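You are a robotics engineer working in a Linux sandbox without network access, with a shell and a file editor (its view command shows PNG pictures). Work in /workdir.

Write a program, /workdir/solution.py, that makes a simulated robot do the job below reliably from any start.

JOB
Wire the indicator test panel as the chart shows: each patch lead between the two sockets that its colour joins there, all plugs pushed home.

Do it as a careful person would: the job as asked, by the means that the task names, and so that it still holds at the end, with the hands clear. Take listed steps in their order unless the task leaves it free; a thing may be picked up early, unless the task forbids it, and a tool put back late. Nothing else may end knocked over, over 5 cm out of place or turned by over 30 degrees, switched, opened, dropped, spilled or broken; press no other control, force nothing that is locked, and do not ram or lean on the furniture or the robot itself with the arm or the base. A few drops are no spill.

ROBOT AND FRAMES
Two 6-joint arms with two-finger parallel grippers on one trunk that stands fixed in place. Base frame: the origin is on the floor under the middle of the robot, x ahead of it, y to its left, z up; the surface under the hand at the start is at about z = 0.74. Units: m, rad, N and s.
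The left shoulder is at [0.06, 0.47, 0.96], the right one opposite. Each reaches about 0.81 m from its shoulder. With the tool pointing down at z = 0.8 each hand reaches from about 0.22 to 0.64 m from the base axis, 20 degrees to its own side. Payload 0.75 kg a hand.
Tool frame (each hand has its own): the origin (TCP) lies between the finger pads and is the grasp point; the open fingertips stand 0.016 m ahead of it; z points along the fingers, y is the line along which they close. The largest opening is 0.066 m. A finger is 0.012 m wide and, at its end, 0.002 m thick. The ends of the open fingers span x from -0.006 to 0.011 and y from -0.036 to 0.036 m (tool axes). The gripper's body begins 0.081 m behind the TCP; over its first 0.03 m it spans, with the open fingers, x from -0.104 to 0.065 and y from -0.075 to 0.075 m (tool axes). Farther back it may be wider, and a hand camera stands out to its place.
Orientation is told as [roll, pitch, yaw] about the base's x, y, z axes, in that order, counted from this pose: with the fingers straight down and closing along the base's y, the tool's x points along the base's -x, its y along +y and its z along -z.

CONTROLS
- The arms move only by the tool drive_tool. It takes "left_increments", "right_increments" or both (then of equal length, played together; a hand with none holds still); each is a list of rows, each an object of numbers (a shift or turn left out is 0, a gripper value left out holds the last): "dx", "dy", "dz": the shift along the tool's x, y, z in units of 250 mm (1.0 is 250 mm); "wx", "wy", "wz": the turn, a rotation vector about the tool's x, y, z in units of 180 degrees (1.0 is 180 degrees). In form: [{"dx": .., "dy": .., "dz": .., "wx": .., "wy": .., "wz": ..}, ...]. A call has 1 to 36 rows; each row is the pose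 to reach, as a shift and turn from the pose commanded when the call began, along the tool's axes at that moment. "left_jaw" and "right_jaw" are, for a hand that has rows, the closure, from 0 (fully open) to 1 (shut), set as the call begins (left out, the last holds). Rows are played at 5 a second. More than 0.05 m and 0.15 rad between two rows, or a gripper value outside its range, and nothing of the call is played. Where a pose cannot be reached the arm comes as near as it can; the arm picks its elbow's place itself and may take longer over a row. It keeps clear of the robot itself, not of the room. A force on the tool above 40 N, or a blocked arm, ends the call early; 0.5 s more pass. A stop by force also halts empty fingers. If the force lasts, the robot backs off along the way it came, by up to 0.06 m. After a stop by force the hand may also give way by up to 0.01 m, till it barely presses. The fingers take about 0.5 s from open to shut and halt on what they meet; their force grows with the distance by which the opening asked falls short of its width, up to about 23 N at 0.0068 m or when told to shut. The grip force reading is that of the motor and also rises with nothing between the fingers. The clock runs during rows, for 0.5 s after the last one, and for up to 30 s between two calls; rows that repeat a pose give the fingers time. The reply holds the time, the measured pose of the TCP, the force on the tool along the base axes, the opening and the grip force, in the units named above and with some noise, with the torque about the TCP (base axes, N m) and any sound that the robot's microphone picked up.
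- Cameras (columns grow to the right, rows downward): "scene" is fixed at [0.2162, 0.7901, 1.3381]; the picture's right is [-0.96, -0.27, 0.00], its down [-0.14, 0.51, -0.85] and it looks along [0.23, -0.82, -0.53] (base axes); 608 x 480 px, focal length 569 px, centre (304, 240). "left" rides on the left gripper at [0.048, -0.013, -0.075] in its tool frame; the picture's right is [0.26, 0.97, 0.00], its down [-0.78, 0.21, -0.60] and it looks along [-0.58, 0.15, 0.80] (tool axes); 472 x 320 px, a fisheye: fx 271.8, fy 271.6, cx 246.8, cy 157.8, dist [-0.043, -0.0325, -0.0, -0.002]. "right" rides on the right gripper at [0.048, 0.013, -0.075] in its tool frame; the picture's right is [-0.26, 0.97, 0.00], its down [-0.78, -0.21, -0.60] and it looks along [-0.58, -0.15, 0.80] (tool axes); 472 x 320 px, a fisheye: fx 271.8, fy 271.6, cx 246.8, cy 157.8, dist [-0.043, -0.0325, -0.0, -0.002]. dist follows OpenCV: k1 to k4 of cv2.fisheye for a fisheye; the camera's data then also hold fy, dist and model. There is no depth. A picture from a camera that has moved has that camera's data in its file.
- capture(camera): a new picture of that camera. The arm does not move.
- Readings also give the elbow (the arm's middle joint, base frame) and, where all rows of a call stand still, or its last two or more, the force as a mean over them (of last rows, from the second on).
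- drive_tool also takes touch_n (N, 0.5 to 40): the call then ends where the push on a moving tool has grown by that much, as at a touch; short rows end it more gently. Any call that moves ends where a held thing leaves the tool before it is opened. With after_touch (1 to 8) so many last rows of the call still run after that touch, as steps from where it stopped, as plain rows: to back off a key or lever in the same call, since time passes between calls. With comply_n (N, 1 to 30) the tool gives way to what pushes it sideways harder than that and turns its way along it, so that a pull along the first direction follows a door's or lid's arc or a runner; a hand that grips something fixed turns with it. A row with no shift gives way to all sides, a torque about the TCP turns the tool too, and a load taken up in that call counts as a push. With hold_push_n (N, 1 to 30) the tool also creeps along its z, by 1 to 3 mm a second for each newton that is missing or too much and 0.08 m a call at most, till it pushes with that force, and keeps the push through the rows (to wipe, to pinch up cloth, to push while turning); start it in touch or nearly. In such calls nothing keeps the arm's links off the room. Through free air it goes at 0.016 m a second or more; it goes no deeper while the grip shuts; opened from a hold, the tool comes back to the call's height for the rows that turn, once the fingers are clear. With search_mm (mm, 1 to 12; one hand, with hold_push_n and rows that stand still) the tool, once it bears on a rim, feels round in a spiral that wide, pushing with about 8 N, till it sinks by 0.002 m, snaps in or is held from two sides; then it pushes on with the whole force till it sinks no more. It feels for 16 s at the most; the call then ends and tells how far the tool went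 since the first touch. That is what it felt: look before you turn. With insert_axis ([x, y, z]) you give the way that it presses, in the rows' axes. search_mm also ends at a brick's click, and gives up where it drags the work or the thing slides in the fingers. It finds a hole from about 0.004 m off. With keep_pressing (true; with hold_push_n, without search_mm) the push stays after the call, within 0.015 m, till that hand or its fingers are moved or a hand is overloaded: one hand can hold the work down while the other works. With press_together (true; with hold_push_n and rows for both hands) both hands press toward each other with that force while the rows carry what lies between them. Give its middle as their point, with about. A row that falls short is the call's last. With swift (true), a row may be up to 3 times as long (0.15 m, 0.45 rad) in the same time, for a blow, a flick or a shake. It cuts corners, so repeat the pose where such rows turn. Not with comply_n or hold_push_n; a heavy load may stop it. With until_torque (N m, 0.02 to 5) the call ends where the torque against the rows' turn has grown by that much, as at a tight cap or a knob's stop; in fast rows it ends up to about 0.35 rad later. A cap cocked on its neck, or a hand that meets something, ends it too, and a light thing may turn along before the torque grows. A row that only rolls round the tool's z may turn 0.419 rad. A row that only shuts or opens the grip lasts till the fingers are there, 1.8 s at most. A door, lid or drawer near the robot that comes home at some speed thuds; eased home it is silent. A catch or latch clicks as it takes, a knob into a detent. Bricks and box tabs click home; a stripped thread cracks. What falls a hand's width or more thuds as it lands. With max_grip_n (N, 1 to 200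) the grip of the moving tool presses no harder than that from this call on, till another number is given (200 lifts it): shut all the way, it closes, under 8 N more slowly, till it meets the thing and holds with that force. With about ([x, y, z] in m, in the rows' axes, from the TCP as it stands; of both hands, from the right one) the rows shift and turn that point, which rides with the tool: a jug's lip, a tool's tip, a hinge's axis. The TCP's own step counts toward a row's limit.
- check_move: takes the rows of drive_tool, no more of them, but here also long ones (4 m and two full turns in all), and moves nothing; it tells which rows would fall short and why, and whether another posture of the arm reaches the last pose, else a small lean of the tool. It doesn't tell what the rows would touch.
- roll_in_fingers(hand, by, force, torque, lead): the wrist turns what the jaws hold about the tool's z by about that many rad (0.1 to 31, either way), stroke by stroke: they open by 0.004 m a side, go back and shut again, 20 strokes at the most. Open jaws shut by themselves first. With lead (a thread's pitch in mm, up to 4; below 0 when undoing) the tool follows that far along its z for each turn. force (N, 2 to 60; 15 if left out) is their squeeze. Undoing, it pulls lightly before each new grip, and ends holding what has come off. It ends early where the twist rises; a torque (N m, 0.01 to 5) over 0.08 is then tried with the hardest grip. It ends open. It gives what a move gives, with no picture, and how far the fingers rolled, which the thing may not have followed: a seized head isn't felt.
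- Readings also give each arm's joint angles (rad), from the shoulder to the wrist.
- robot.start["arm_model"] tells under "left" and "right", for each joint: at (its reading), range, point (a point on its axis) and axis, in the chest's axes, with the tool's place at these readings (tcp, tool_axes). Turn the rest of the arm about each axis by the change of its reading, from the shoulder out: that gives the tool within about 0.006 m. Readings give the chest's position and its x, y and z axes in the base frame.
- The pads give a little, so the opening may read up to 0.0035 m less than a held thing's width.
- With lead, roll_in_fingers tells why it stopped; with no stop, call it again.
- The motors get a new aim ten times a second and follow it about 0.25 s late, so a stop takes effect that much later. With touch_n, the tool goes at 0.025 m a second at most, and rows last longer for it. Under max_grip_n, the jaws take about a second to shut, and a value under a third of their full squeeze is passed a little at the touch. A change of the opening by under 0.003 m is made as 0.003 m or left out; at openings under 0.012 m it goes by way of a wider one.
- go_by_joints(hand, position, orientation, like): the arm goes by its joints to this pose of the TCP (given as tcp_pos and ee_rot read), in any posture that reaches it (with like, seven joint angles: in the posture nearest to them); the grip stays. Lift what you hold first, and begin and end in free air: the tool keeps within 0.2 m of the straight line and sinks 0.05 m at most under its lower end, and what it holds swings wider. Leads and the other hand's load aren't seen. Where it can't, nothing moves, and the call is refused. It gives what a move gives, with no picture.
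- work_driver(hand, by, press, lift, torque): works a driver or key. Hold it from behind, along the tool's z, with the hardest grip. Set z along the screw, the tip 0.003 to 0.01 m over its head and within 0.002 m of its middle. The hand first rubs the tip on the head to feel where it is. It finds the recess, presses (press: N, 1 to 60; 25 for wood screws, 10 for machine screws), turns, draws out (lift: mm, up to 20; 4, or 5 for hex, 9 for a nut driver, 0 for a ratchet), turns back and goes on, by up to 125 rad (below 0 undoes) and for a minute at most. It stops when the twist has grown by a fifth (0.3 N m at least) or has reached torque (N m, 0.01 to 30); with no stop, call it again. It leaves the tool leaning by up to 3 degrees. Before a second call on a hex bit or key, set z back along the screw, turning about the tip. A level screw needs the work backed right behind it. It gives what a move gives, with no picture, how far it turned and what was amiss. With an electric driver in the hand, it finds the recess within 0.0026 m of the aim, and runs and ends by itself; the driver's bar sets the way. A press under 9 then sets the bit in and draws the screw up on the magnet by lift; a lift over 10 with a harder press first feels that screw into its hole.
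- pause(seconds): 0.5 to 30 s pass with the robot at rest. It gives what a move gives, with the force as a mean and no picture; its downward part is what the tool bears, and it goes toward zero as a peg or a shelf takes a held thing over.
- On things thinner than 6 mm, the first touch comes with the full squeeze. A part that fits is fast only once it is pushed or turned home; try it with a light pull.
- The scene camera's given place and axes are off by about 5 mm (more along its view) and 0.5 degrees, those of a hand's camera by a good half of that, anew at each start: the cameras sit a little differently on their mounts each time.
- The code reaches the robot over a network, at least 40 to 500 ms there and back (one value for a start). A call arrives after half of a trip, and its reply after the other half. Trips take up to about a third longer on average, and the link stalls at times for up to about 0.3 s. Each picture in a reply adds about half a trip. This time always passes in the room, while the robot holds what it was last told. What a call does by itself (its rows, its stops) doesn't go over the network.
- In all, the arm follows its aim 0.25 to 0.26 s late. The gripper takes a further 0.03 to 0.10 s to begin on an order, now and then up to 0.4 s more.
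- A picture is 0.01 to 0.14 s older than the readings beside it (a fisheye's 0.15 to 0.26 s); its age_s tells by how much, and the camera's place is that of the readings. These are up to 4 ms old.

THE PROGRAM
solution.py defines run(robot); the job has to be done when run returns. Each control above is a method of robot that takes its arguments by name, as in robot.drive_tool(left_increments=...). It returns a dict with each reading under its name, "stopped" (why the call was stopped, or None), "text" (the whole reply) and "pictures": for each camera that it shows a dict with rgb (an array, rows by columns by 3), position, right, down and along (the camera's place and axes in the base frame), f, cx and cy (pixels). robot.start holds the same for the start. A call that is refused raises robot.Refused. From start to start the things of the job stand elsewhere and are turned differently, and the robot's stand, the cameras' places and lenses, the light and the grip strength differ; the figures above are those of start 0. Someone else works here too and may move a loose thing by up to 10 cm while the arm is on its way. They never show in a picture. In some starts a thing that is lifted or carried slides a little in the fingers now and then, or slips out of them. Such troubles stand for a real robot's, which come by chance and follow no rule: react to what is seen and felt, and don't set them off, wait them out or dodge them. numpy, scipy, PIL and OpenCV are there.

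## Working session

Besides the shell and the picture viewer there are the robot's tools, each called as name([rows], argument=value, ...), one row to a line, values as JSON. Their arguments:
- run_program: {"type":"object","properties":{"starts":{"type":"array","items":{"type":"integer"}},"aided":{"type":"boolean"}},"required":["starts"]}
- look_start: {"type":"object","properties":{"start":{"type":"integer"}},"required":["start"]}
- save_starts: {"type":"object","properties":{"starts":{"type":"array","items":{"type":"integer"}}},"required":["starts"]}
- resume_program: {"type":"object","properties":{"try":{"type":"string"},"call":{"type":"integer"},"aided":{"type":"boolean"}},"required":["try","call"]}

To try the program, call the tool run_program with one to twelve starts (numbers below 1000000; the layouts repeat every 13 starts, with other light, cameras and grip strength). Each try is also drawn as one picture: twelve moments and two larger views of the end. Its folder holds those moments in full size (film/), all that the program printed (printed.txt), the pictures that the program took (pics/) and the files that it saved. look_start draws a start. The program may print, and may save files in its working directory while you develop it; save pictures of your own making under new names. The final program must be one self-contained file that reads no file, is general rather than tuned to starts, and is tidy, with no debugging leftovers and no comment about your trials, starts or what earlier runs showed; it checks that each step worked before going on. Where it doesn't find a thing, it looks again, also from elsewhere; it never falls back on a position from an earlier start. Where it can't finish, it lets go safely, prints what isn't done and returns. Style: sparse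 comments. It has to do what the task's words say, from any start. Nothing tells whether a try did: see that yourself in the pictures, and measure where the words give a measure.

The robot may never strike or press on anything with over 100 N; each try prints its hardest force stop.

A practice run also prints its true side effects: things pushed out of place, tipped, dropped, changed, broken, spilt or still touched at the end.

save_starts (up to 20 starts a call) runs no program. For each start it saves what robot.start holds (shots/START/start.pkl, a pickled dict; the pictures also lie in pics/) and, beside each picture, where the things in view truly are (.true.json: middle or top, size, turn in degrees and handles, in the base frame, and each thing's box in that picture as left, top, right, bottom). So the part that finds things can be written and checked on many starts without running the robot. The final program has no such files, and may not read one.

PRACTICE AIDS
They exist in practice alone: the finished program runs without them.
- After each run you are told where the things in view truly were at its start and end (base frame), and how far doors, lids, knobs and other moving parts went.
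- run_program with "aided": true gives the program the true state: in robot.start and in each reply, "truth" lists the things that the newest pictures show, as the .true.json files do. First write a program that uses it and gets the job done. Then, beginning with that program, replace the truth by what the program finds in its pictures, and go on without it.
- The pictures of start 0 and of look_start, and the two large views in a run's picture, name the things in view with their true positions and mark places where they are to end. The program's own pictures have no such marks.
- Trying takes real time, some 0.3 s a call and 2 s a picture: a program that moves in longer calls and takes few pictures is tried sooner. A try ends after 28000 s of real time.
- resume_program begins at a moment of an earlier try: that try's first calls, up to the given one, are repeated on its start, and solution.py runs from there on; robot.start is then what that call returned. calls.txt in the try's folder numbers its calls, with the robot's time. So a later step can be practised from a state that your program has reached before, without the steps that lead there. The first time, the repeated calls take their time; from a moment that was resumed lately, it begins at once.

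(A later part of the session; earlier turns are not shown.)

```bash
cd /workdir; cat src/30_plug.py src/35_table.py
```

```text
# ---------------------------------------------------------------- the plugs

PIN, BODY, RELIEF = 0.016, 0.029, 0.011
RADIUS, ROUNDING, RELIEF_RADII = 0.0062, 0.0003, (0.0042, 0.0026)
LYING_Z = 0.0064


class Plug:
    """Where a plug is: the middle of its body's front, and the direction of its pin."""

    def __init__(self, colour, front, axis):
        self.colour, self.front, self.axis = colour, np.array(front, float), unit(axis)

    def at(self, ahead):
        return self.front + ahead * self.axis

    @property
    def yaw(self):
        return np.arctan2(self.axis[1], self.axis[0])

    @property
    def middle(self):
        return self.at(-BODY / 2)

    def near(self, other, distance):
        return np.linalg.norm(self.middle - other.middle) < distance

    def carried(self, place, axes):
        """From the frame of a tool at this pose to the frame that the pose is given in."""
        return Plug(self.colour, place + axes @ self.front, axes @ self.axis)

    def seen_from(self, place, axes):
        return self.carried(-axes.T @ place, axes.T)


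def backdrop(rgb, colour):
    """An image that is dark where it has the colour."""
    r, g, b = np.moveaxis(rgb.astype(np.float32), -1, 0)
    return {"black": np.minimum(r, 130), "red": 1.35 * g - r, "green": r - g, "yellow": 1.6 * b - (r + g) / 2}[colour]


def plug_contour(camera_ahead):
    """Rows of (way ahead, radius, angle from the camera's side, end) for a plug's outline; end is 0 along the sides."""
    rows = []
    for side in (1, -1):
        rows += [(-share * BODY, RADIUS, side, 0) for share in np.linspace(0.08, 0.92, 10)]
        rows += [(-BODY - share * RELIEF, np.interp(share, (0, 1), RELIEF_RADII), side, 0) for share in np.linspace(0.4, 0.9, 5)]
    beyond_front, beyond_rear = np.pi * (camera_ahead > 0), np.pi * (camera_ahead < -BODY)
    rows += [(-ROUNDING, RADIUS - ROUNDING, angle + beyond_front, 1) for angle in np.linspace(-1.3, 1.3, 15)]
    rows += [(ROUNDING - BODY, RADIUS - ROUNDING, angle + beyond_rear, -1) for angle in np.outer((1, -1), np.linspace(0.93, 1.33, 5)).ravel()]
    return np.array(rows).T


def plug_outline(view, plug, contour):
    ahead, radius, angle, end = contour
    offset = view.position - plug.front
    toward = offset - (offset @ plug.axis) * plug.axis
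    taper = np.where(ahead < -BODY, (RELIEF_RADII[0] - RELIEF_RADII[1]) / RELIEF, 0.0)
    grazing = np.arccos(np.clip((radius - taper * (ahead - offset @ plug.axis)) / np.linalg.norm(toward), -1, 1))
    angle = np.where(end == 0, angle * grazing, angle)
    radial = np.outer(np.cos(angle), unit(toward)) + np.outer(np.sin(angle), np.cross(plug.axis, unit(toward)))
    points = plug.front + np.outer(ahead, plug.axis) + radius[:, None] * radial
    tangents = np.where(end[:, None] == 0, plug.axis + taper[:, None] * radial, np.cross(plug.axis, radial))
    normals = unit(np.cross(points - view.position, tangents))
    normals *= np.sign((normals * (0.3 * radial + np.outer(end, plug.axis))).sum(1))[:, None]
    return view.outline(points + ROUNDING * np.abs(end)[:, None] * normals, tangents, normals)


def fit_plug(view, guess, spreads, pivot=-BODY / 2, reaches=(10, 6, 3, 2, 1.5), start=None, up=Z):
    """Fits a plug's outline. spreads: how far it may be off along itself, sideways, up, in yaw and in pitch."""
    side = unit(np.cross(up, guess.axis))
    frame = np.column_stack([guess.axis, side, np.cross(guess.axis, side)])
    contour = plug_contour((view.position - guess.front) @ guess.axis)

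    def moved(x):
        axis = unit(frame @ [1, x[3], x[4]])
        return Plug(guess.colour, guess.at(pivot) + frame @ x[:3] - pivot * axis, axis)

    def outline(x):
        pixels, normals = plug_outline(view, moved(x), contour)
        return pixels + x[5] * normals, normals

    fit = EdgeFit(view, backdrop(view.rgb, guess.colour), outline, np.zeros(6), variances(spreads, 0.2), reaches, 2.5, start=start)
    fit.plug, fit.moved = moved(fit.x), moved
    return fit


def best_fit(fits):
    return max(fits, key=lambda fit: fit.inliers.sum() - 0.1 * fit.surprise ** 2)


def fit_pin(view, body):
    """The fitted plug, pitched so that the tip of its grey pin is where it shows against the wood; or None."""
    red, _, blue = np.moveaxis(view.rgb.astype(np.float32) + 10, -1, 0)
    contour = np.array([(PIN - 0.0005, 0.0017, angle, 1) for angle in np.linspace(-0.9, 0.9, 7)]).T
    fit = EdgeFit(view, 100 * (red - blue) / (red + blue), lambda x: plug_outline(view, body.moved(x), contour),
                  body.x, 4 * body.cov, (6, 3, 2, 1.5), 1.5)
    plog('  pin', int(fit.inliers.sum()), round(fit.surprise, 1), np.degrees(fit.x[4] - body.x[4]))  #DBG
    return body.moved(fit.x) if fit.inliers.sum() >= 5 and fit.surprise < 2.2 else None


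# ---------------------------------------------------------------- the table

TABLE_CELL = 0.0015
TABLE = plane_grid(LYING_Z * Z, -Y, -X, np.arange(-0.5, 0.5, TABLE_CELL), np.arange(0.004, 0.4, TABLE_CELL))


def table_cells(points):
    offset = (TABLE[0, 0] - points) / TABLE_CELL
    return offset[..., [1, 0]].astype(np.float32)


def plug_template(yaw):
    span = TABLE_CELL * np.arange(-24, 25)
    offsets = plane_grid(np.zeros(3), -Y, -X, span, span)
    ahead, aside = offsets @ heading(yaw) - BODY / 2, np.abs(offsets @ heading(yaw + np.pi / 2))
    body = (ahead < 0) & (ahead > -BODY) & (aside < 0.0052)
    relief = (ahead <= -BODY) & (ahead > -0.047) & (aside < 0.0025)
    around = (ahead < 0.014) & (ahead > -0.047) & (aside < 0.013) & \
        ((aside > 0.0085) | (ahead > 0.005) | ((ahead < -BODY - 0.004) & (aside > 0.0055)))
    template = (body | relief) / (body | relief).sum() - around / around.sum()
    return cv2.GaussianBlur(template.astype(np.float32), (0, 0), 0.6)


TEMPLATE_YAWS = np.linspace(-np.pi, np.pi, 32, endpoint=False)
TEMPLATES = [plug_template(yaw) for yaw in TEMPLATE_YAWS]


class TableView:
    """A view laid onto the table: how much each place has of each lead's colour."""

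    def __init__(self, view):
        self.view = view
        image, seen = view.rectify(TABLE)
        rays = TABLE - view.position
        self.range = np.linalg.norm(rays, axis=2)
        self.seen = seen & (self.range < 0.42) & (-rays[..., 2] > 0.4 * self.range)
        image = image.astype(np.float32) + 4
        wood = self.seen & (image[..., 0] > 1.1 * image[..., 2]) & (image[..., 1] > 50)
        r, g, b = np.moveaxis(image / (np.median(image[wood], axis=0) if wood.any() else 255), -1, 0)
        bright = np.maximum(r, g)
        ground = np.clip(cv2.blur(cv2.morphologyEx(bright, cv2.MORPH_CLOSE, disc(10)), (7, 7)), 0.45, 1.1)
        shares = {"red": (r - g) / (r + 0.1), "green": (g - r) / (g + 0.1), "yellow": (np.minimum(r, g) - b) / (g + 0.1),
                  "black": 0.95 - bright / ground}
        self.colours = {name: np.clip((share - 0.12) / 0.3, 0, 1) * self.seen for name, share in shares.items()}
        self.colours["black"] *= 1 - np.maximum(self.colours["red"], self.colours["green"])

    def plugs(self, colour):
        """Fits of the plugs of this colour that lie in view."""
        amount = self.colours[colour].astype(np.float32)
        padded = np.pad(amount, 30)
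        fits = []
        for column, row in peaks(cv2.GaussianBlur(amount, (0, 0), 3.5), 0.42, 7)[:12]:
            scores = np.array([cv2.matchTemplate(padded[row:row + 61, column:column + 61], t, cv2.TM_CCORR) for t in TEMPLATES])
            index, down, across = np.unravel_index(scores.argmax(), scores.shape)
            if scores.max() < 0.35:
                continue
            middle = TABLE[row, column] - TABLE_CELL * np.array([down - 6, across - 6, 0])
            axis = heading(TEMPLATE_YAWS[index])
            fit = max((fit_plug(self.view, Plug(colour, middle + way * axis * BODY / 2, way * axis), (0.004, 0.003, 0.001, 0.12, 0.03),
                                reaches=(5, 3, 2, 1.5)) for way in (1, -1)), key=lambda f: f.inliers.sum())
            fit.score = scores.max()
            if not any(fit.plug.near(other.plug, 0.009) for other in fits):
                fits.append(fit)
        return fits

    def clutter(self, plug, back):
        """For each colour, how much of it lies where the fingers would take the plug."""
        side = np.cross(Z, plug.axis)
        grid = plane_grid(plug.at(-back), side, plug.axis, np.arange(-0.015, 0.0151, 0.001), np.arange(-0.009, 0.0091, 0.001))
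        aside = np.abs((grid[0] - plug.front) @ side)
        ray = self.view.position - plug.middle
        beside = aside > RADIUS * np.hypot(1, ray @ side / ray[2]) + 0.0025
        amounts = {}
        for colour, amount in self.colours.items():
            patch = cv2.remap(amount.astype(np.float32), table_cells(grid), None, cv2.INTER_LINEAR)
            amounts[colour] = float(np.clip(2.5 * patch[:, beside | (colour != plug.colour)] - 0.9, 0, 1).max(axis=1).mean())
        return amounts


def merged_clutter(tables):
    """Where anything lies on the table, each place from the nearest view; 1 where nothing was seen."""
    nearest = np.argmin([np.where(t.seen, t.range, np.inf) for t in tables], axis=0)
    taken = np.array([np.where(t.seen, np.max(list(t.colours.values()), axis=0), 1) for t in tables], np.float32)
    return np.take_along_axis(taken, nearest[None], axis=0)[0]
```

```bash
cd /workdir; cat src/40_arm.py src/50_work.py
```

```text
# ---------------------------------------------------------------- the arms

class Mishap(Exception):
    """A step didn't go as planned."""


HAND_CORNERS = np.array([[x, side * y, z] for side in (1, -1) for x, y, z in (
    (-0.002, 0.013, 0.016), (0.008, 0.013, 0.017), (-0.01, 0.02, -0.007), (-0.02, 0.03, -0.033), (-0.029, 0.04, -0.058),
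    (0.027, 0.04, -0.057), (-0.104, 0.03, -0.081), (-0.08, 0.03, -0.081), (-0.055, 0.03, -0.081), (-0.03, 0.075, -0.081),
    (0.03, 0.075, -0.081), (0.07, 0.03, -0.07))])


def touches_panel(place, axes):
    """Whether the hand comes too close to the panel or to the fittings on its top."""
    x, y, z = (place + HAND_CORNERS @ axes.T).T
    return bool(np.any((np.abs(y) < PANEL_HALF + 0.02) & (((x > -0.001) & (z < 0.088)) | ((x > 0.02) & (z < 0.118)))))


def between(start, end, longest, widest):
    """Evenly spaced poses that lead from one pose to another."""
    shift, rotation = end[0] - start[0], turn_between(start[1], end[1])
    count = int(np.ceil(max(np.linalg.norm(shift) / longest, np.linalg.norm(rotation) / widest, 1)))
    return [(start[0] + share * shift, turn(share * rotation) @ start[1]) for share in np.arange(1, count + 1) / count]


class Linkage:
    """An arm's kinematics in the base frame, as its motors read them."""

    def __init__(self, model, chest):
        self.joints = joints = [i for i, axis in enumerate(model["axis"]) if np.any(axis)]
        self.home = np.array(model["at"])[joints]
        self.limits = np.array(model["range"])[joints]
        self.points = np.array(model["point"])[joints] + chest
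        self.axes = unit(np.array(model["axis"])[joints])
        self.tcp = np.array(model["tcp"]) + chest
        u, _, vt = np.linalg.svd(np.array(model["tool_axes"]).T)
        self.tool = u @ vt
        upper, fore = self.points[[2, 4]] - self.points[[1, 2]]
        self.straight_elbow = self.home[2] - np.arccos(unit(upper) @ unit(fore))
        self.arm_length = np.linalg.norm(upper) + np.linalg.norm(fore)
        self.hand_length = np.linalg.norm(self.tcp - self.points[4])

    def forward(self, angles):
        """The tool's place, its axes and the Jacobian."""
        rotation, shift, axes, points = np.eye(3), np.zeros(3), [], []
        for step, axis, point in zip(turn(self.axes * (angles - self.home)[:, None]), self.axes, self.points):
            axes.append(rotation @ axis)
            points.append(rotation @ point + shift)
            shift = shift + rotation @ (point - step @ point)
            rotation = rotation @ step
        place = rotation @ self.tcp + shift
        return place, rotation @ self.tool, np.vstack([np.cross(axes, place - np.array(points)).T, np.array(axes).T])

    def solve(self, place, axes, angles):
        """Joint angles for a pose, near the given ones, and what is left of the way."""
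        for _ in range(40):
            at, rotation, jacobian = self.forward(angles)
            miss = np.r_[place - at, turn_between(rotation, axes)]
            if np.abs(miss).max() < 1e-6:
                break
            step = np.linalg.solve(jacobian.T @ jacobian + 1e-5 * np.eye(6), jacobian.T @ miss)
            angles = angles + step / max(1.0, np.abs(step).max() / 0.4)
        return angles, np.abs(miss).max()


class Friction:
    """How far each joint stays behind its command: a band whose middle and half width are learnt."""

    HALVES = np.array([0.0015, 0.018, 0.004, 0.0015, 0.002, 0.001])
    NOISE = np.array([0.001, 0.0012, 0.0018, 0.003, 0.003, 0.004])

    def __init__(self):
        self.band = np.column_stack([[0.0, 0.018, 0.003, 0.0, 0.0, 0.0], self.HALVES])
        self.cov = np.array([variances(0.006, 0.2 * half) for half in self.HALVES])

    def lag(self, directions):
        return self.band[:, 0] - directions * self.band[:, 1]

    def loosen(self, amount):
        self.cov[:, 0, 0] += amount ** 2
        self.cov[:, 1, 1] += (35 * amount * self.HALVES) ** 2
        self.cov[1, 0, 1] = self.cov[1, 1, 0] = self.cov[1, 0, 1] + 0.5 * amount ** 2

    def learn(self, directions, lags):
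        for joint in np.flatnonzero(directions):
            row = np.array([1.0, -directions[joint]])
            gain = self.cov[joint] @ row / (row @ self.cov[joint] @ row + self.NOISE[joint] ** 2)
            self.band[joint] += gain * (lags[joint] - row @ self.band[joint])
            self.cov[joint] -= np.outer(gain, row @ self.cov[joint])
        self.band[:, 1] = np.clip(self.band[:, 1], 0.4 * self.HALVES, 1.6 * self.HALVES)


class Hand:
    """One arm with its gripper and camera. Poses given and returned are true ones, in the panel's frame."""

    OPENING = 0.066
    STIFFNESS = np.array([230.0, 130.0, 350.0, 65.0, 90.0, 20.0])
    REST = np.array([0.002, 0.002, 0.002, 0.008, 0.008, 0.008])

    def __init__(self, robot, name):
        self.robot, self.name = robot, name
        self.side = 1 if name == "left" else -1
        self.linkage = Linkage(robot.start["arm_model"][name], np.array(robot.start["chest position"]))
        self.angles = self.linkage.home
        self.read(robot.start)
        place, axes = self.linkage.forward(self.angles)[:2]
        self.command = (place, axes)
        view = View(robot.start["pictures"][name])
        self.given_mount = (axes.T @ (view.position - place), axes.T @ view.axes)
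        self.mount = self.given_mount
        self.friction, self.directions = Friction(), np.ones(6)
        self.origin, self.to_panel = np.zeros(3), np.eye(3)
        # Errors of the readings: shift of the base (3), joint offsets (6), sag under gravity (6), the rest (6).
        self.errors = np.zeros(21)
        self.errors_cov = variances([0.015] * 3, [0.03, 0.02, 0.03, 0.06, 0.06, 0.06], [1e-4, 0.05, 0.05, 0.1, 0.15, 0.02],
                                    self.REST)
        self.seen_at = self.pose()

    def read(self, reply):
        self.width = reply[self.name + "_width"]
        self.heard = str(reply.get("heard"))
        self.force = np.array(reply[self.name + "_wrist_force"])  #DBG
        axes = Rotation.from_euler("xyz", reply[self.name + "_ee_rot"]).as_matrix() @ FINGERS_DOWN
        guess = np.array(reply[self.name + "_joint angles"])[self.linkage.joints]
        self.angles = self.linkage.solve(np.array(reply[self.name + "_tcp_pos"]), axes, guess)[0]

    def _levers(self, angles):
        _, axes, jacobian = self.linkage.forward(angles)
        return -(jacobian[:3].T + np.cross(jacobian[3:].T, -0.12 * axes[:, 2]))[:, 2]

    def _bend(self, angles):
        return self.errors[3:9] + self.errors[9:15] * self._levers(angles)

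    def pose(self, angles=None):
        angles = self.angles if angles is None else angles
        place, axes, _ = self.linkage.forward(angles + self._bend(angles))
        return (self.to_panel @ (place - self.origin) + self.errors[:3] + self.errors[15:18],
                turn(self.errors[18:]) @ self.to_panel @ axes)

    def angles_for(self, place, axes, near):
        """The readings at which the tool truly has this pose, and what is left of the way."""
        place = self.to_panel.T @ (place - self.errors[:3] - self.errors[15:18]) + self.origin
        bent, miss = self.linkage.solve(place, self.to_panel.T @ turn(-self.errors[18:]) @ axes, near + self._bend(near))
        return bent - self._bend(bent - self._bend(bent)), miss

    def posture(self, place, axes):
        """The readings for a pose, with the elbow up and the wrist bent downward; None if there are none."""
        offset = self.origin + place - self.linkage.points[1]
        if np.linalg.norm(offset - self.linkage.hand_length * axes[:, 2]) > self.linkage.arm_length + 0.04:
            return None
        swing = -np.arctan2(offset[1], offset[0])
        spin = wrap(swing + np.arctan2(-axes[0, 1], axes[1, 1]))
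        angles, miss = self.angles_for(place, axes, np.array([swing, -0.6, 1.7, 0.0, 0.9, spin]))
        angles[5] = wrap(angles[5])
        return angles if miss < 1e-4 else None

    def strain(self, place, axes):
        """How hard a pose is for the arm: 0 if easy, infinite if out of reach or too close to the panel."""
        angles = None if touches_panel(place, axes) else self.posture(place, axes)
        if angles is None:
            return np.inf
        room = np.minimum(angles - self.linkage.limits[:, 0], self.linkage.limits[:, 1] - angles).min()
        margins = np.array([room - 0.1, angles[2] - self.linkage.straight_elbow - 0.3, angles[4] - 0.2])
        return np.inf if margins.min() < 0 else float((np.clip(1 - margins / [0.2, 0.4, 0.3], 0, 1) ** 2).sum())

    def snap(self):
        """A picture placed in the tool frame."""
        view = View(self.robot.capture(camera=self.name)["pictures"][self.name])
        axes = view.axes @ self.given_mount[1].T
        self.angles = self.linkage.solve(view.position - axes @ self.given_mount[0], axes, self.angles)[0]
        return view.placed(*self.mount)

    def in_room(self, view):
        place, axes = self.pose()
        return view.placed(place + axes @ self.mount[0], axes @ self.mount[1])

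    def locate(self, view):
        """Learns the arm's errors from the panel's face in the view; tells whether it was found."""
        place, axes = self.pose()
        way = np.linalg.norm(place - self.seen_at[0]) + 0.2 * np.linalg.norm(turn_between(self.seen_at[1], axes))
        kept = np.r_[np.ones(15), np.full(6, np.exp(-0.04 - way / 0.25))]
        self.errors = self.errors * kept
        self.errors_cov = self.errors_cov * np.outer(kept, kept) + np.diag(np.r_[np.zeros(15), self.REST ** 2] * (1 - kept ** 2))
        jacobian = np.kron(np.eye(2), self.to_panel) @ self.linkage.forward(self.angles + self._bend(self.angles))[2]
        effect = np.hstack([np.eye(6)[:, :3], jacobian, jacobian * self._levers(self.angles), np.eye(6)])
        self.cov = effect @ self.errors_cov @ effect.T
        spread = np.sqrt(np.diag(self.cov))
        span = np.clip(3 * (spread[:3] + 0.25 * spread[3:].max()), 0.012, 0.06)
        fit = locate_by_face(self.in_room(view), self.pose()[0], self.cov, np.r_[span, min(0.16, 3 * spread[5])])
        found = fit is not None and fit.surprise < 7
        if found:
            gain = self.errors_cov @ effect.T @ np.linalg.inv(self.cov)
            self.errors = self.errors + gain @ fit.x[:6]
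            self.errors_cov = self.errors_cov - gain @ (self.cov - fit.cov[:6, :6]) @ gain.T
            self.cov = fit.cov[:6, :6]
        self.seen_at, self.face_fit = self.pose(), fit
        return found

    def look(self):
        """A picture placed in the panel's frame, with the fingers masked."""
        view = self.snap()
        view.clear[finger_mask(view, self.width)] = 0
        before = self.pose()  #DBG
        self.located = self.locate(view)
        note_view(self, self.in_room(view), before)  #DBG
        return self.in_room(view)

    def drive(self, commands, width=None):
        """Plays commanded poses of the base frame; raises Mishap where the robot stops."""
        poses = [self.command]
        for pose in commands:
            poses += between(poses[-1], pose, 0.045, 0.14)
        for start in range(1, len(poses), 36):
            (place, axes), batch = self.command, poses[start:start + 36]
            order = {self.name + "_increments": [
                dict(zip(("dx", "dy", "dz", "wx", "wy", "wz"),
                         np.r_[axes.T @ (p - place) / 0.25, axes.T @ turn_between(axes, a) / np.pi].tolist()))
                for p, a in batch]}
            if width is not None:
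                order[self.name + "_jaw"] = float(np.clip(1 - width / self.OPENING, 0, 1))
            reply = self.robot.drive_tool(**order)
            self.read(reply)
            self.command = batch[-1]
            if reply["stopped"]:
                self.command = self.linkage.forward(self.angles - self.friction.lag(0))[:2]
                self.friction.loosen(0.01)
                raise Mishap(f"the {self.name} arm stopped: {reply['stopped']}")

    def grip(self, width):
        self.drive([self.command] * 3, width)

    def jump(self, place, axes):
        """Goes through free air by the joints, after which the command is known exactly."""
        angles = self.posture(place, axes) - self.friction.lag(0)
        goal = self.linkage.forward(angles)[:2]
        like = np.zeros(7)
        like[self.linkage.joints] = angles
        orientation = Rotation.from_matrix(goal[1] @ FINGERS_DOWN).as_euler("xyz")
        try:
            self.read(self.robot.go_by_joints(hand=self.name, position=goal[0].tolist(), orientation=orientation.tolist(),
                                              like=like.tolist()))
            self.command = goal
        except self.robot.Refused:
            self.move((place, axes))

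    def _path(self, poses, step):
        """Joint angles along straight lines; on the way the wrist turns as the joints would have it."""
        place, path = self.pose()[0], [self.angles]
        for goal, axes in poses:
            first, last = path[-1], self.posture(goal, axes)
            if last is None:
                raise Mishap(f"a place is out of the {self.name} arm's reach")
            count = int(np.ceil(max(np.linalg.norm(goal - place) / step, np.abs(last - first).max() / 0.12, 1)))
            for share in np.arange(1, count) / count:
                angles = first + share * (last - first)
                path.append(self.angles_for(place + share * (goal - place), self.pose(angles)[1], angles)[0])
            path.append(last)
            place = goal
        return path

    def _load(self, angles, push):
        """By how much the soft joints have to be led for the tool to give a push."""
        return self.linkage.forward(angles)[2][:3].T @ self.to_panel.T @ push / self.STIFFNESS

    def rock(self, pose, force, sway):
        """Pushes toward the panel while swaying sideways, which frees a pin from a rim or from jamming."""
        angles = self._path([pose], 1.0)[-1]
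        t = np.arange(20)
        sway = sway * np.minimum(1, np.minimum(t + 1, t[::-1]) / 3)
        pushes = force * X + np.outer(sway * np.sin(t * 2 * np.pi / 6.5), Y) + np.outer(1.2 * sway * np.sin(t * 2 * np.pi / 10), Z)
        lag = self.friction.lag(0.5 * self.directions)
        self.drive([self.linkage.forward(angles + self._load(angles, push) - lag)[:2] for push in pushes])

    def move(self, *poses, step=0.03, rest=2, width=None, push=None):
        """Goes through the poses, leading each joint by its friction and by the push that the hand is to give."""
        path = self._path(poses, step)
        load = 0.0 if push is None else self._load(path[-1], push)
        stuck_at, commands = path[0], []
        for before, angles in zip(path, path[1:]):
            reverses = (stuck_at - angles) * self.directions > 1.5 * Friction.NOISE
            reverses &= push is None
            self.directions = np.where(reverses, -self.directions, self.directions)
            stuck_at = np.where((angles - stuck_at) * self.directions > 0, angles, stuck_at)
            lead = load - self.friction.lag(self.directions)
            commands += [self.linkage.forward(q + lead)[:2] for q in ((before, angles) if reverses[1] else (angles,))]
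        self.drive(commands + commands[-1:] * rest, width)
        plog('  go', self.name[0], poses[-1][0] * 1000, 'err', (self.pose()[0] - poses[-1][0]) * 1000, np.degrees(turn_between(poses[-1][1], self.pose()[1])), 'F', self.force, 'w', self.width)  #DBG
        if push is None and rest:
            self.friction.loosen(0.001 + 0.01 * np.abs(path[-1] - path[0]).max())
            lags = self.angles - self.linkage.solve(*self.command, self.angles)[0]
            went = (path[-1] - path[0]) * self.directions > 0
            self.friction.learn(self.directions * (went | (len(poses) > 1) | (len(path) > 4)), lags)


# ---------------------------------------------------------------- taking and placing one plug

PAD = np.array([0.003, 0.0, 0.011])
STRADDLE, WIDE = 0.022, 0.036
CARRY_Z, CORD_THICKNESS = 0.062, 0.004


class Grip:
    """How the fingers stand to a plug's body; back is counted from its front."""

    def __init__(self, tilt, lean=0.0, back=0.013, backward=False):
        self.tilt, self.lean, self.back, self.backward = tilt, lean, back, backward

    def pose(self, plug, height=0.0):
        """The tool's pose at a lying plug, with the lower fingertip this high over the table."""
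        axes = tool_axes(self.tilt, plug.yaw + np.pi * self.backward, self.lean)
        place = plug.at(-self.back) - axes @ PAD
        up = unit(Z - axes[2, 1] * axes[:, 1])
        lowest = min((place + axes @ tip)[2] for tip in both_fingers(TIP_NEAR, STRADDLE))
        return place + up * (height - lowest) / up[2], axes


def refit(view, plug):
    """The lying plug's place as this view shows it."""
    plug = Plug(plug.colour, [*plug.front[:2], LYING_Z], heading(plug.yaw))
    fit = fit_plug(view, plug, (0.004, 0.004, 0.0005, 0.06, 0.01))
    if fit.share < 0.85:
        propped = [fit_plug(view, plug, (0.004, 0.004, 0.0008, 0.08, 0.12), 0.0, start=[0, 0, 0, 0, pitch, 0]) for pitch in (0, -0.17)]
        fit = best_fit([fit] + propped)
    if fit.share < 0.6:
        fit = best_fit([fit] + [f for f in TableView(view).plugs(plug.colour) if f.plug.near(plug, 0.025) and f.plug.axis @ plug.axis > 0.8])
    plog('  lying', fit.plug.at(-0.012) * 1000, np.degrees([fit.plug.yaw, fit.plug.axis[2]]), round(fit.share, 2), int(fit.inliers.sum()), tstr(fit.plug))  #DBG
    if fit.inliers.sum() < 14 or fit.share < 0.45:
        raise Mishap(f"the {plug.colour} plug isn't where it was seen")
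    return fit.plug


class Held:
    """A plug between the fingers, kept in the tool frame."""

    def __init__(self, hand, plug, grip):
        self.hand, self.grip = hand, grip
        plug = plug.seen_from(*hand.pose())
        self.measured = self.plug = Plug(plug.colour, plug.front * [1, 0, 1], plug.axis * [1, 0, 1])

    def now(self):
        return self.plug.carried(*self.hand.pose())

    def pose(self, front, axes):
        return front - axes @ self.plug.front, axes

    def is_held(self):
        return 0.0098 < self.hand.width < 0.0135

    def feel(self):
        if not self.is_held():
            raise Mishap(f"the {self.plug.colour} plug has slipped from the fingers")

    def _fit(self, view, spreads, start=None):
        place, axes = self.hand.pose()
        return fit_plug(view, self.measured.carried(place, axes), spreads, -self.grip.back, start=start, up=-axes[:, 2])

    def _unmoved(self, view):
        fit = self._fit(view, (0.0007, 0.0007, 0.0007, 0.02, 0.015))
        if fit.share > 0.5 and fit.surprise < 4:
            self.plug = fit.plug.seen_from(*self.hand.pose())
        p = fit.plug; plog('  held tip', p.at(PIN) * 1000, 'mid', p.at(-0.012) * 1000, 'yp', np.degrees([p.yaw, np.arcsin(p.axis[2])]), 'x', fit.x[:3] * 1000, round(fit.share, 2), int(fit.inliers.sum()), round(fit.surprise, 1), tstr(p))  #DBG
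        return fit.share > 0.5 and fit.surprise < 4 and fit.share

    def unmoved(self):
        """Looks whether the plug still sits as it was measured."""
        self.feel()
        return self._unmoved(self.hand.look())

    def measure(self):
        """Finds how the plug sits in the fingers; done over the table, against which its pin shows."""
        self.feel()
        view = self.hand.look()
        share = self._unmoved(view)
        aheads = (0,) if share > 0.8 else (0, -0.004, 0.004, -0.008, 0.008)
        body = best_fit([self._fit(view, (0.004, 0.0007, 0.002, 0.03, 0.2), [ahead, 0, 0, 0, pitch, 0])
                         for ahead in aheads for pitch in (0, -0.25, 0.25)])
        if body.share < 0.55:
            raise Mishap(f"the {self.plug.colour} plug doesn't sit well in the fingers")
        plug = fit_pin(view, body)
        if plug or share < 0.8 or abs(body.x[4]) > 0.06:
            self.measured = self.plug = (plug or body.plug).seen_from(*self.hand.pose())
        p = self.now(); plog('  measured', p.at(PIN) * 1000, 'yp', np.degrees([p.yaw, np.arcsin(p.axis[2])]), 'x', body.x[:3] * 1000, np.degrees(body.x[4]), round(body.share, 2), plug is not None)  #DBG


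def pick_up(hand, plug, grip, shallow):
    """Takes a lying plug; a shallow grip keeps the fingertips above a cord that lies beside it."""
    hand.move(grip.pose(plug, 0.1), grip.pose(plug, 0.055), width=WIDE)
    for height in (0.028, 0.016):
        plug = refit(hand.look(), plug)
        hand.move(grip.pose(plug, height), step=0.01)
    plug = refit(hand.look(), plug)
    hand.move(grip.pose(plug, CORD_THICKNESS * shallow), step=0.006, width=STRADDLE)
    if not shallow:
        hand.move(grip.pose(plug, -0.001), push=-2.0 * Z)
    plug = refit(hand.look(), plug)
    held = Held(hand, plug, grip)
    plog('  before grip', plug.seen_from(*hand.pose()).at(-grip.back) * 1000)  #DBG
    hand.grip(0.0)
    plog('  grip', hand.width)  #DBG
    if not 0.0102 < hand.width < 0.0124:
        raise Mishap(f"the fingers didn't close on the {plug.colour} plug alone")
    hand.move(grip.pose(plug, 0.02), step=0.006)
    held.measure()
    hand.move(grip.pose(plug, CARRY_Z - 0.01), step=0.012, rest=0)
    return held


def put_down(held, spot, grip):
    hand = held.hand
    hand.move(grip.pose(spot, CARRY_Z - 0.01), step=0.02, rest=1)
    hand.move(grip.pose(spot, 0.02), step=0.015)
    held.unmoved()
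    hand.move(grip.pose(spot, 0.0), step=0.006)
    hand.grip(STRADDLE)


# ---------------------------------------------------------------- plugging in

AIM_OFFSETS = 0.001 * np.array([[0, 0, 0.4], [0, 0, 0.4], [0, 0, 1.6], [0, 0, -0.8], [0, 0, 2.8]])


def bring_to_socket(held, hole, axes):
    """Brings the pin's tip in front of the hole, always moving toward it; gives the tool's axes, or None if that failed."""
    hand = held.hand
    for gap in (0.035, 0.018, 0.009, 0.004, 0.002):
        if gap > 0.01:
            axes = turn(np.cross(axes @ held.plug.axis, X)) @ axes
            if not np.isfinite(hand.strain(*held.pose(hole - 0.004 * X, axes))):
                raise Mishap(f"the {held.plug.colour} plug has turned too far in the fingers")
        hand.move(held.pose(hole - (PIN + gap) * X, axes), step=0.01 if gap > 0.02 else 0.005)
        if not held.unmoved():
            return None
    return axes if np.linalg.norm((held.now().at(PIN) - hole)[1:]) < 0.002 else None


def feed_in(held, hole, axes):
    """Pushes the pin in as far as a moderate force takes it; gives the depth."""
    hand = held.hand
    force, trim, depth, sways = 0.0, np.zeros(3), held.now().at(PIN)[0], [2.5, 3.5, 4.5]
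    for _ in range(20):
        pose = held.pose(hole + trim + (depth + 0.0025 - PIN) * X, axes)
        if depth < 0.0025 and force > 5 and sways:
            hand.rock(pose, 3.0, sways.pop(0))
            force = 5.0
        else:
            hand.move(pose, push=force * X)
        held.feel()
        tip = held.now().at(PIN)
        force += 2.5 * (tip[0] - depth < 0.001)
        depth = tip[0]
        trim = np.clip(trim + 0.5 * (hole - tip) * [0, 1, 1], -0.0015, 0.0015)
        plog('  feed', force, len(sways), 'depth', depth * 1000, 'off', (tip - hole)[1:] * 1000, tstr(held.now()))  #DBG
        if depth > 0.0095 or force > (13 if depth > 0.0025 else 10):
            break
    hand.move(hand.pose(), push=0 * X)
    held.unmoved()
    return held.now().at(PIN)[0]


def plug_in(held, socket, lean):
    """Sets the plug into the socket and lets go of it."""
    hand, axes = held.hand, tool_axes(held.grip.tilt, 0.0, lean)
    lane = socket_place(socket) - 0.09 * X
    hand.move(held.pose(lane + (CARRY_Z - SOCKET_Z) * Z, axes), step=0.02, rest=0)
    for offset in AIM_OFFSETS:
        hand.move(held.pose(lane, axes), step=0.01)
        held.measure()
        hole = socket_place(socket) + offset
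        aligned = bring_to_socket(held, hole, axes)
        if aligned is not None and feed_in(held, hole, aligned) > 0.0055:
            hand.grip(STRADDLE)
            return
        place, present = hand.pose()
        hand.move((place - 0.02 * X, present), step=0.006, rest=0)
    raise Mishap(f"the {held.plug.colour} plug didn't go into {SOCKET_NAMES[socket]}")


def gap_at_socket(view, colour, socket):
    """How far a plug of this colour stands out of the socket; None if there is none."""
    guess = Plug(colour, socket_place(socket) - 0.003 * X, X)
    fit = best_fit([fit_plug(view, guess, (0.005, 0.0004, 0.0004, 0.02, 0.02), 0.0, (5, 3, 2, 1.5), [ahead, 0, 0, 0, 0, 0])
                    for ahead in (0.003, -0.001, -0.006)])
    p = fit.plug; plog('  socket', socket, 'gap', -p.front[0] * 1000, (p.front - socket_place(socket))[1:] * 1000, np.degrees([p.yaw, np.arcsin(p.axis[2])]), round(fit.share, 2), int(fit.inliers.sum()), tstr(p))  #DBG
    return -fit.plug.front[0] if fit.share > 0.6 and fit.inliers.sum() >= 22 else None


SEAT_TILT, SEAT_WIDTH, HOME_GAP = np.radians(20), 0.0065, 0.001
SHOULDER_TOUCH = np.array([-0.003, 0.0, 0.0115])


def seat_pose(socket, lean, gap, above=0.0):
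    """The pose in which the fingers' front edges touch the rear of a plug's body that is this far from home."""
    axes = tool_axes(SEAT_TILT, 0.0, lean)
    return socket_place(socket) - (BODY + gap) * X - axes @ SHOULDER_TOUCH + above * unit(Z - axes[2, 1] * axes[:, 1]), axes


def press_home(hand, socket, lean, gap, force):
    """Straddles the plug's neck and pushes on its body's rear, ever harder from this force on; gives the last force."""
    hand.move(seat_pose(socket, lean, gap + 0.012), step=0.01, width=STRADDLE)
    for behind in (0.007, 0.004):
        hand.look()
        hand.move(seat_pose(socket, lean, gap + behind), step=0.005)
    hand.look()
    hand.grip(SEAT_WIDTH)
    home, axes = seat_pose(socket, lean, 0.0)
    hand.move(seat_pose(socket, lean, gap), step=0.003, push=4.0 * X)
    trim, left = np.zeros(3), (home - hand.pose()[0])[0]
    for force in np.arange(force, 33, 3):
        hand.rock((home + trim - (left - 0.002) * X, axes), force, 3.5)
        miss = home - hand.pose()[0]
        plog('  press', force, 'miss', miss * 1000, 'F', hand.force, hand.width, tstr(Plug('', socket_place(socket), X)))  #DBG
        if "snap" in hand.heard or miss[0] < 0.0005 or (left - miss[0] > 0.002 and miss[0] < 0.0035):
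            break
        left = miss[0]
        trim = np.clip(trim + 0.5 * miss * [0, 1, 1], -0.002, 0.002)
    hand.move(hand.pose(), push=0 * X)
    hand.grip(STRADDLE)
    return force
```

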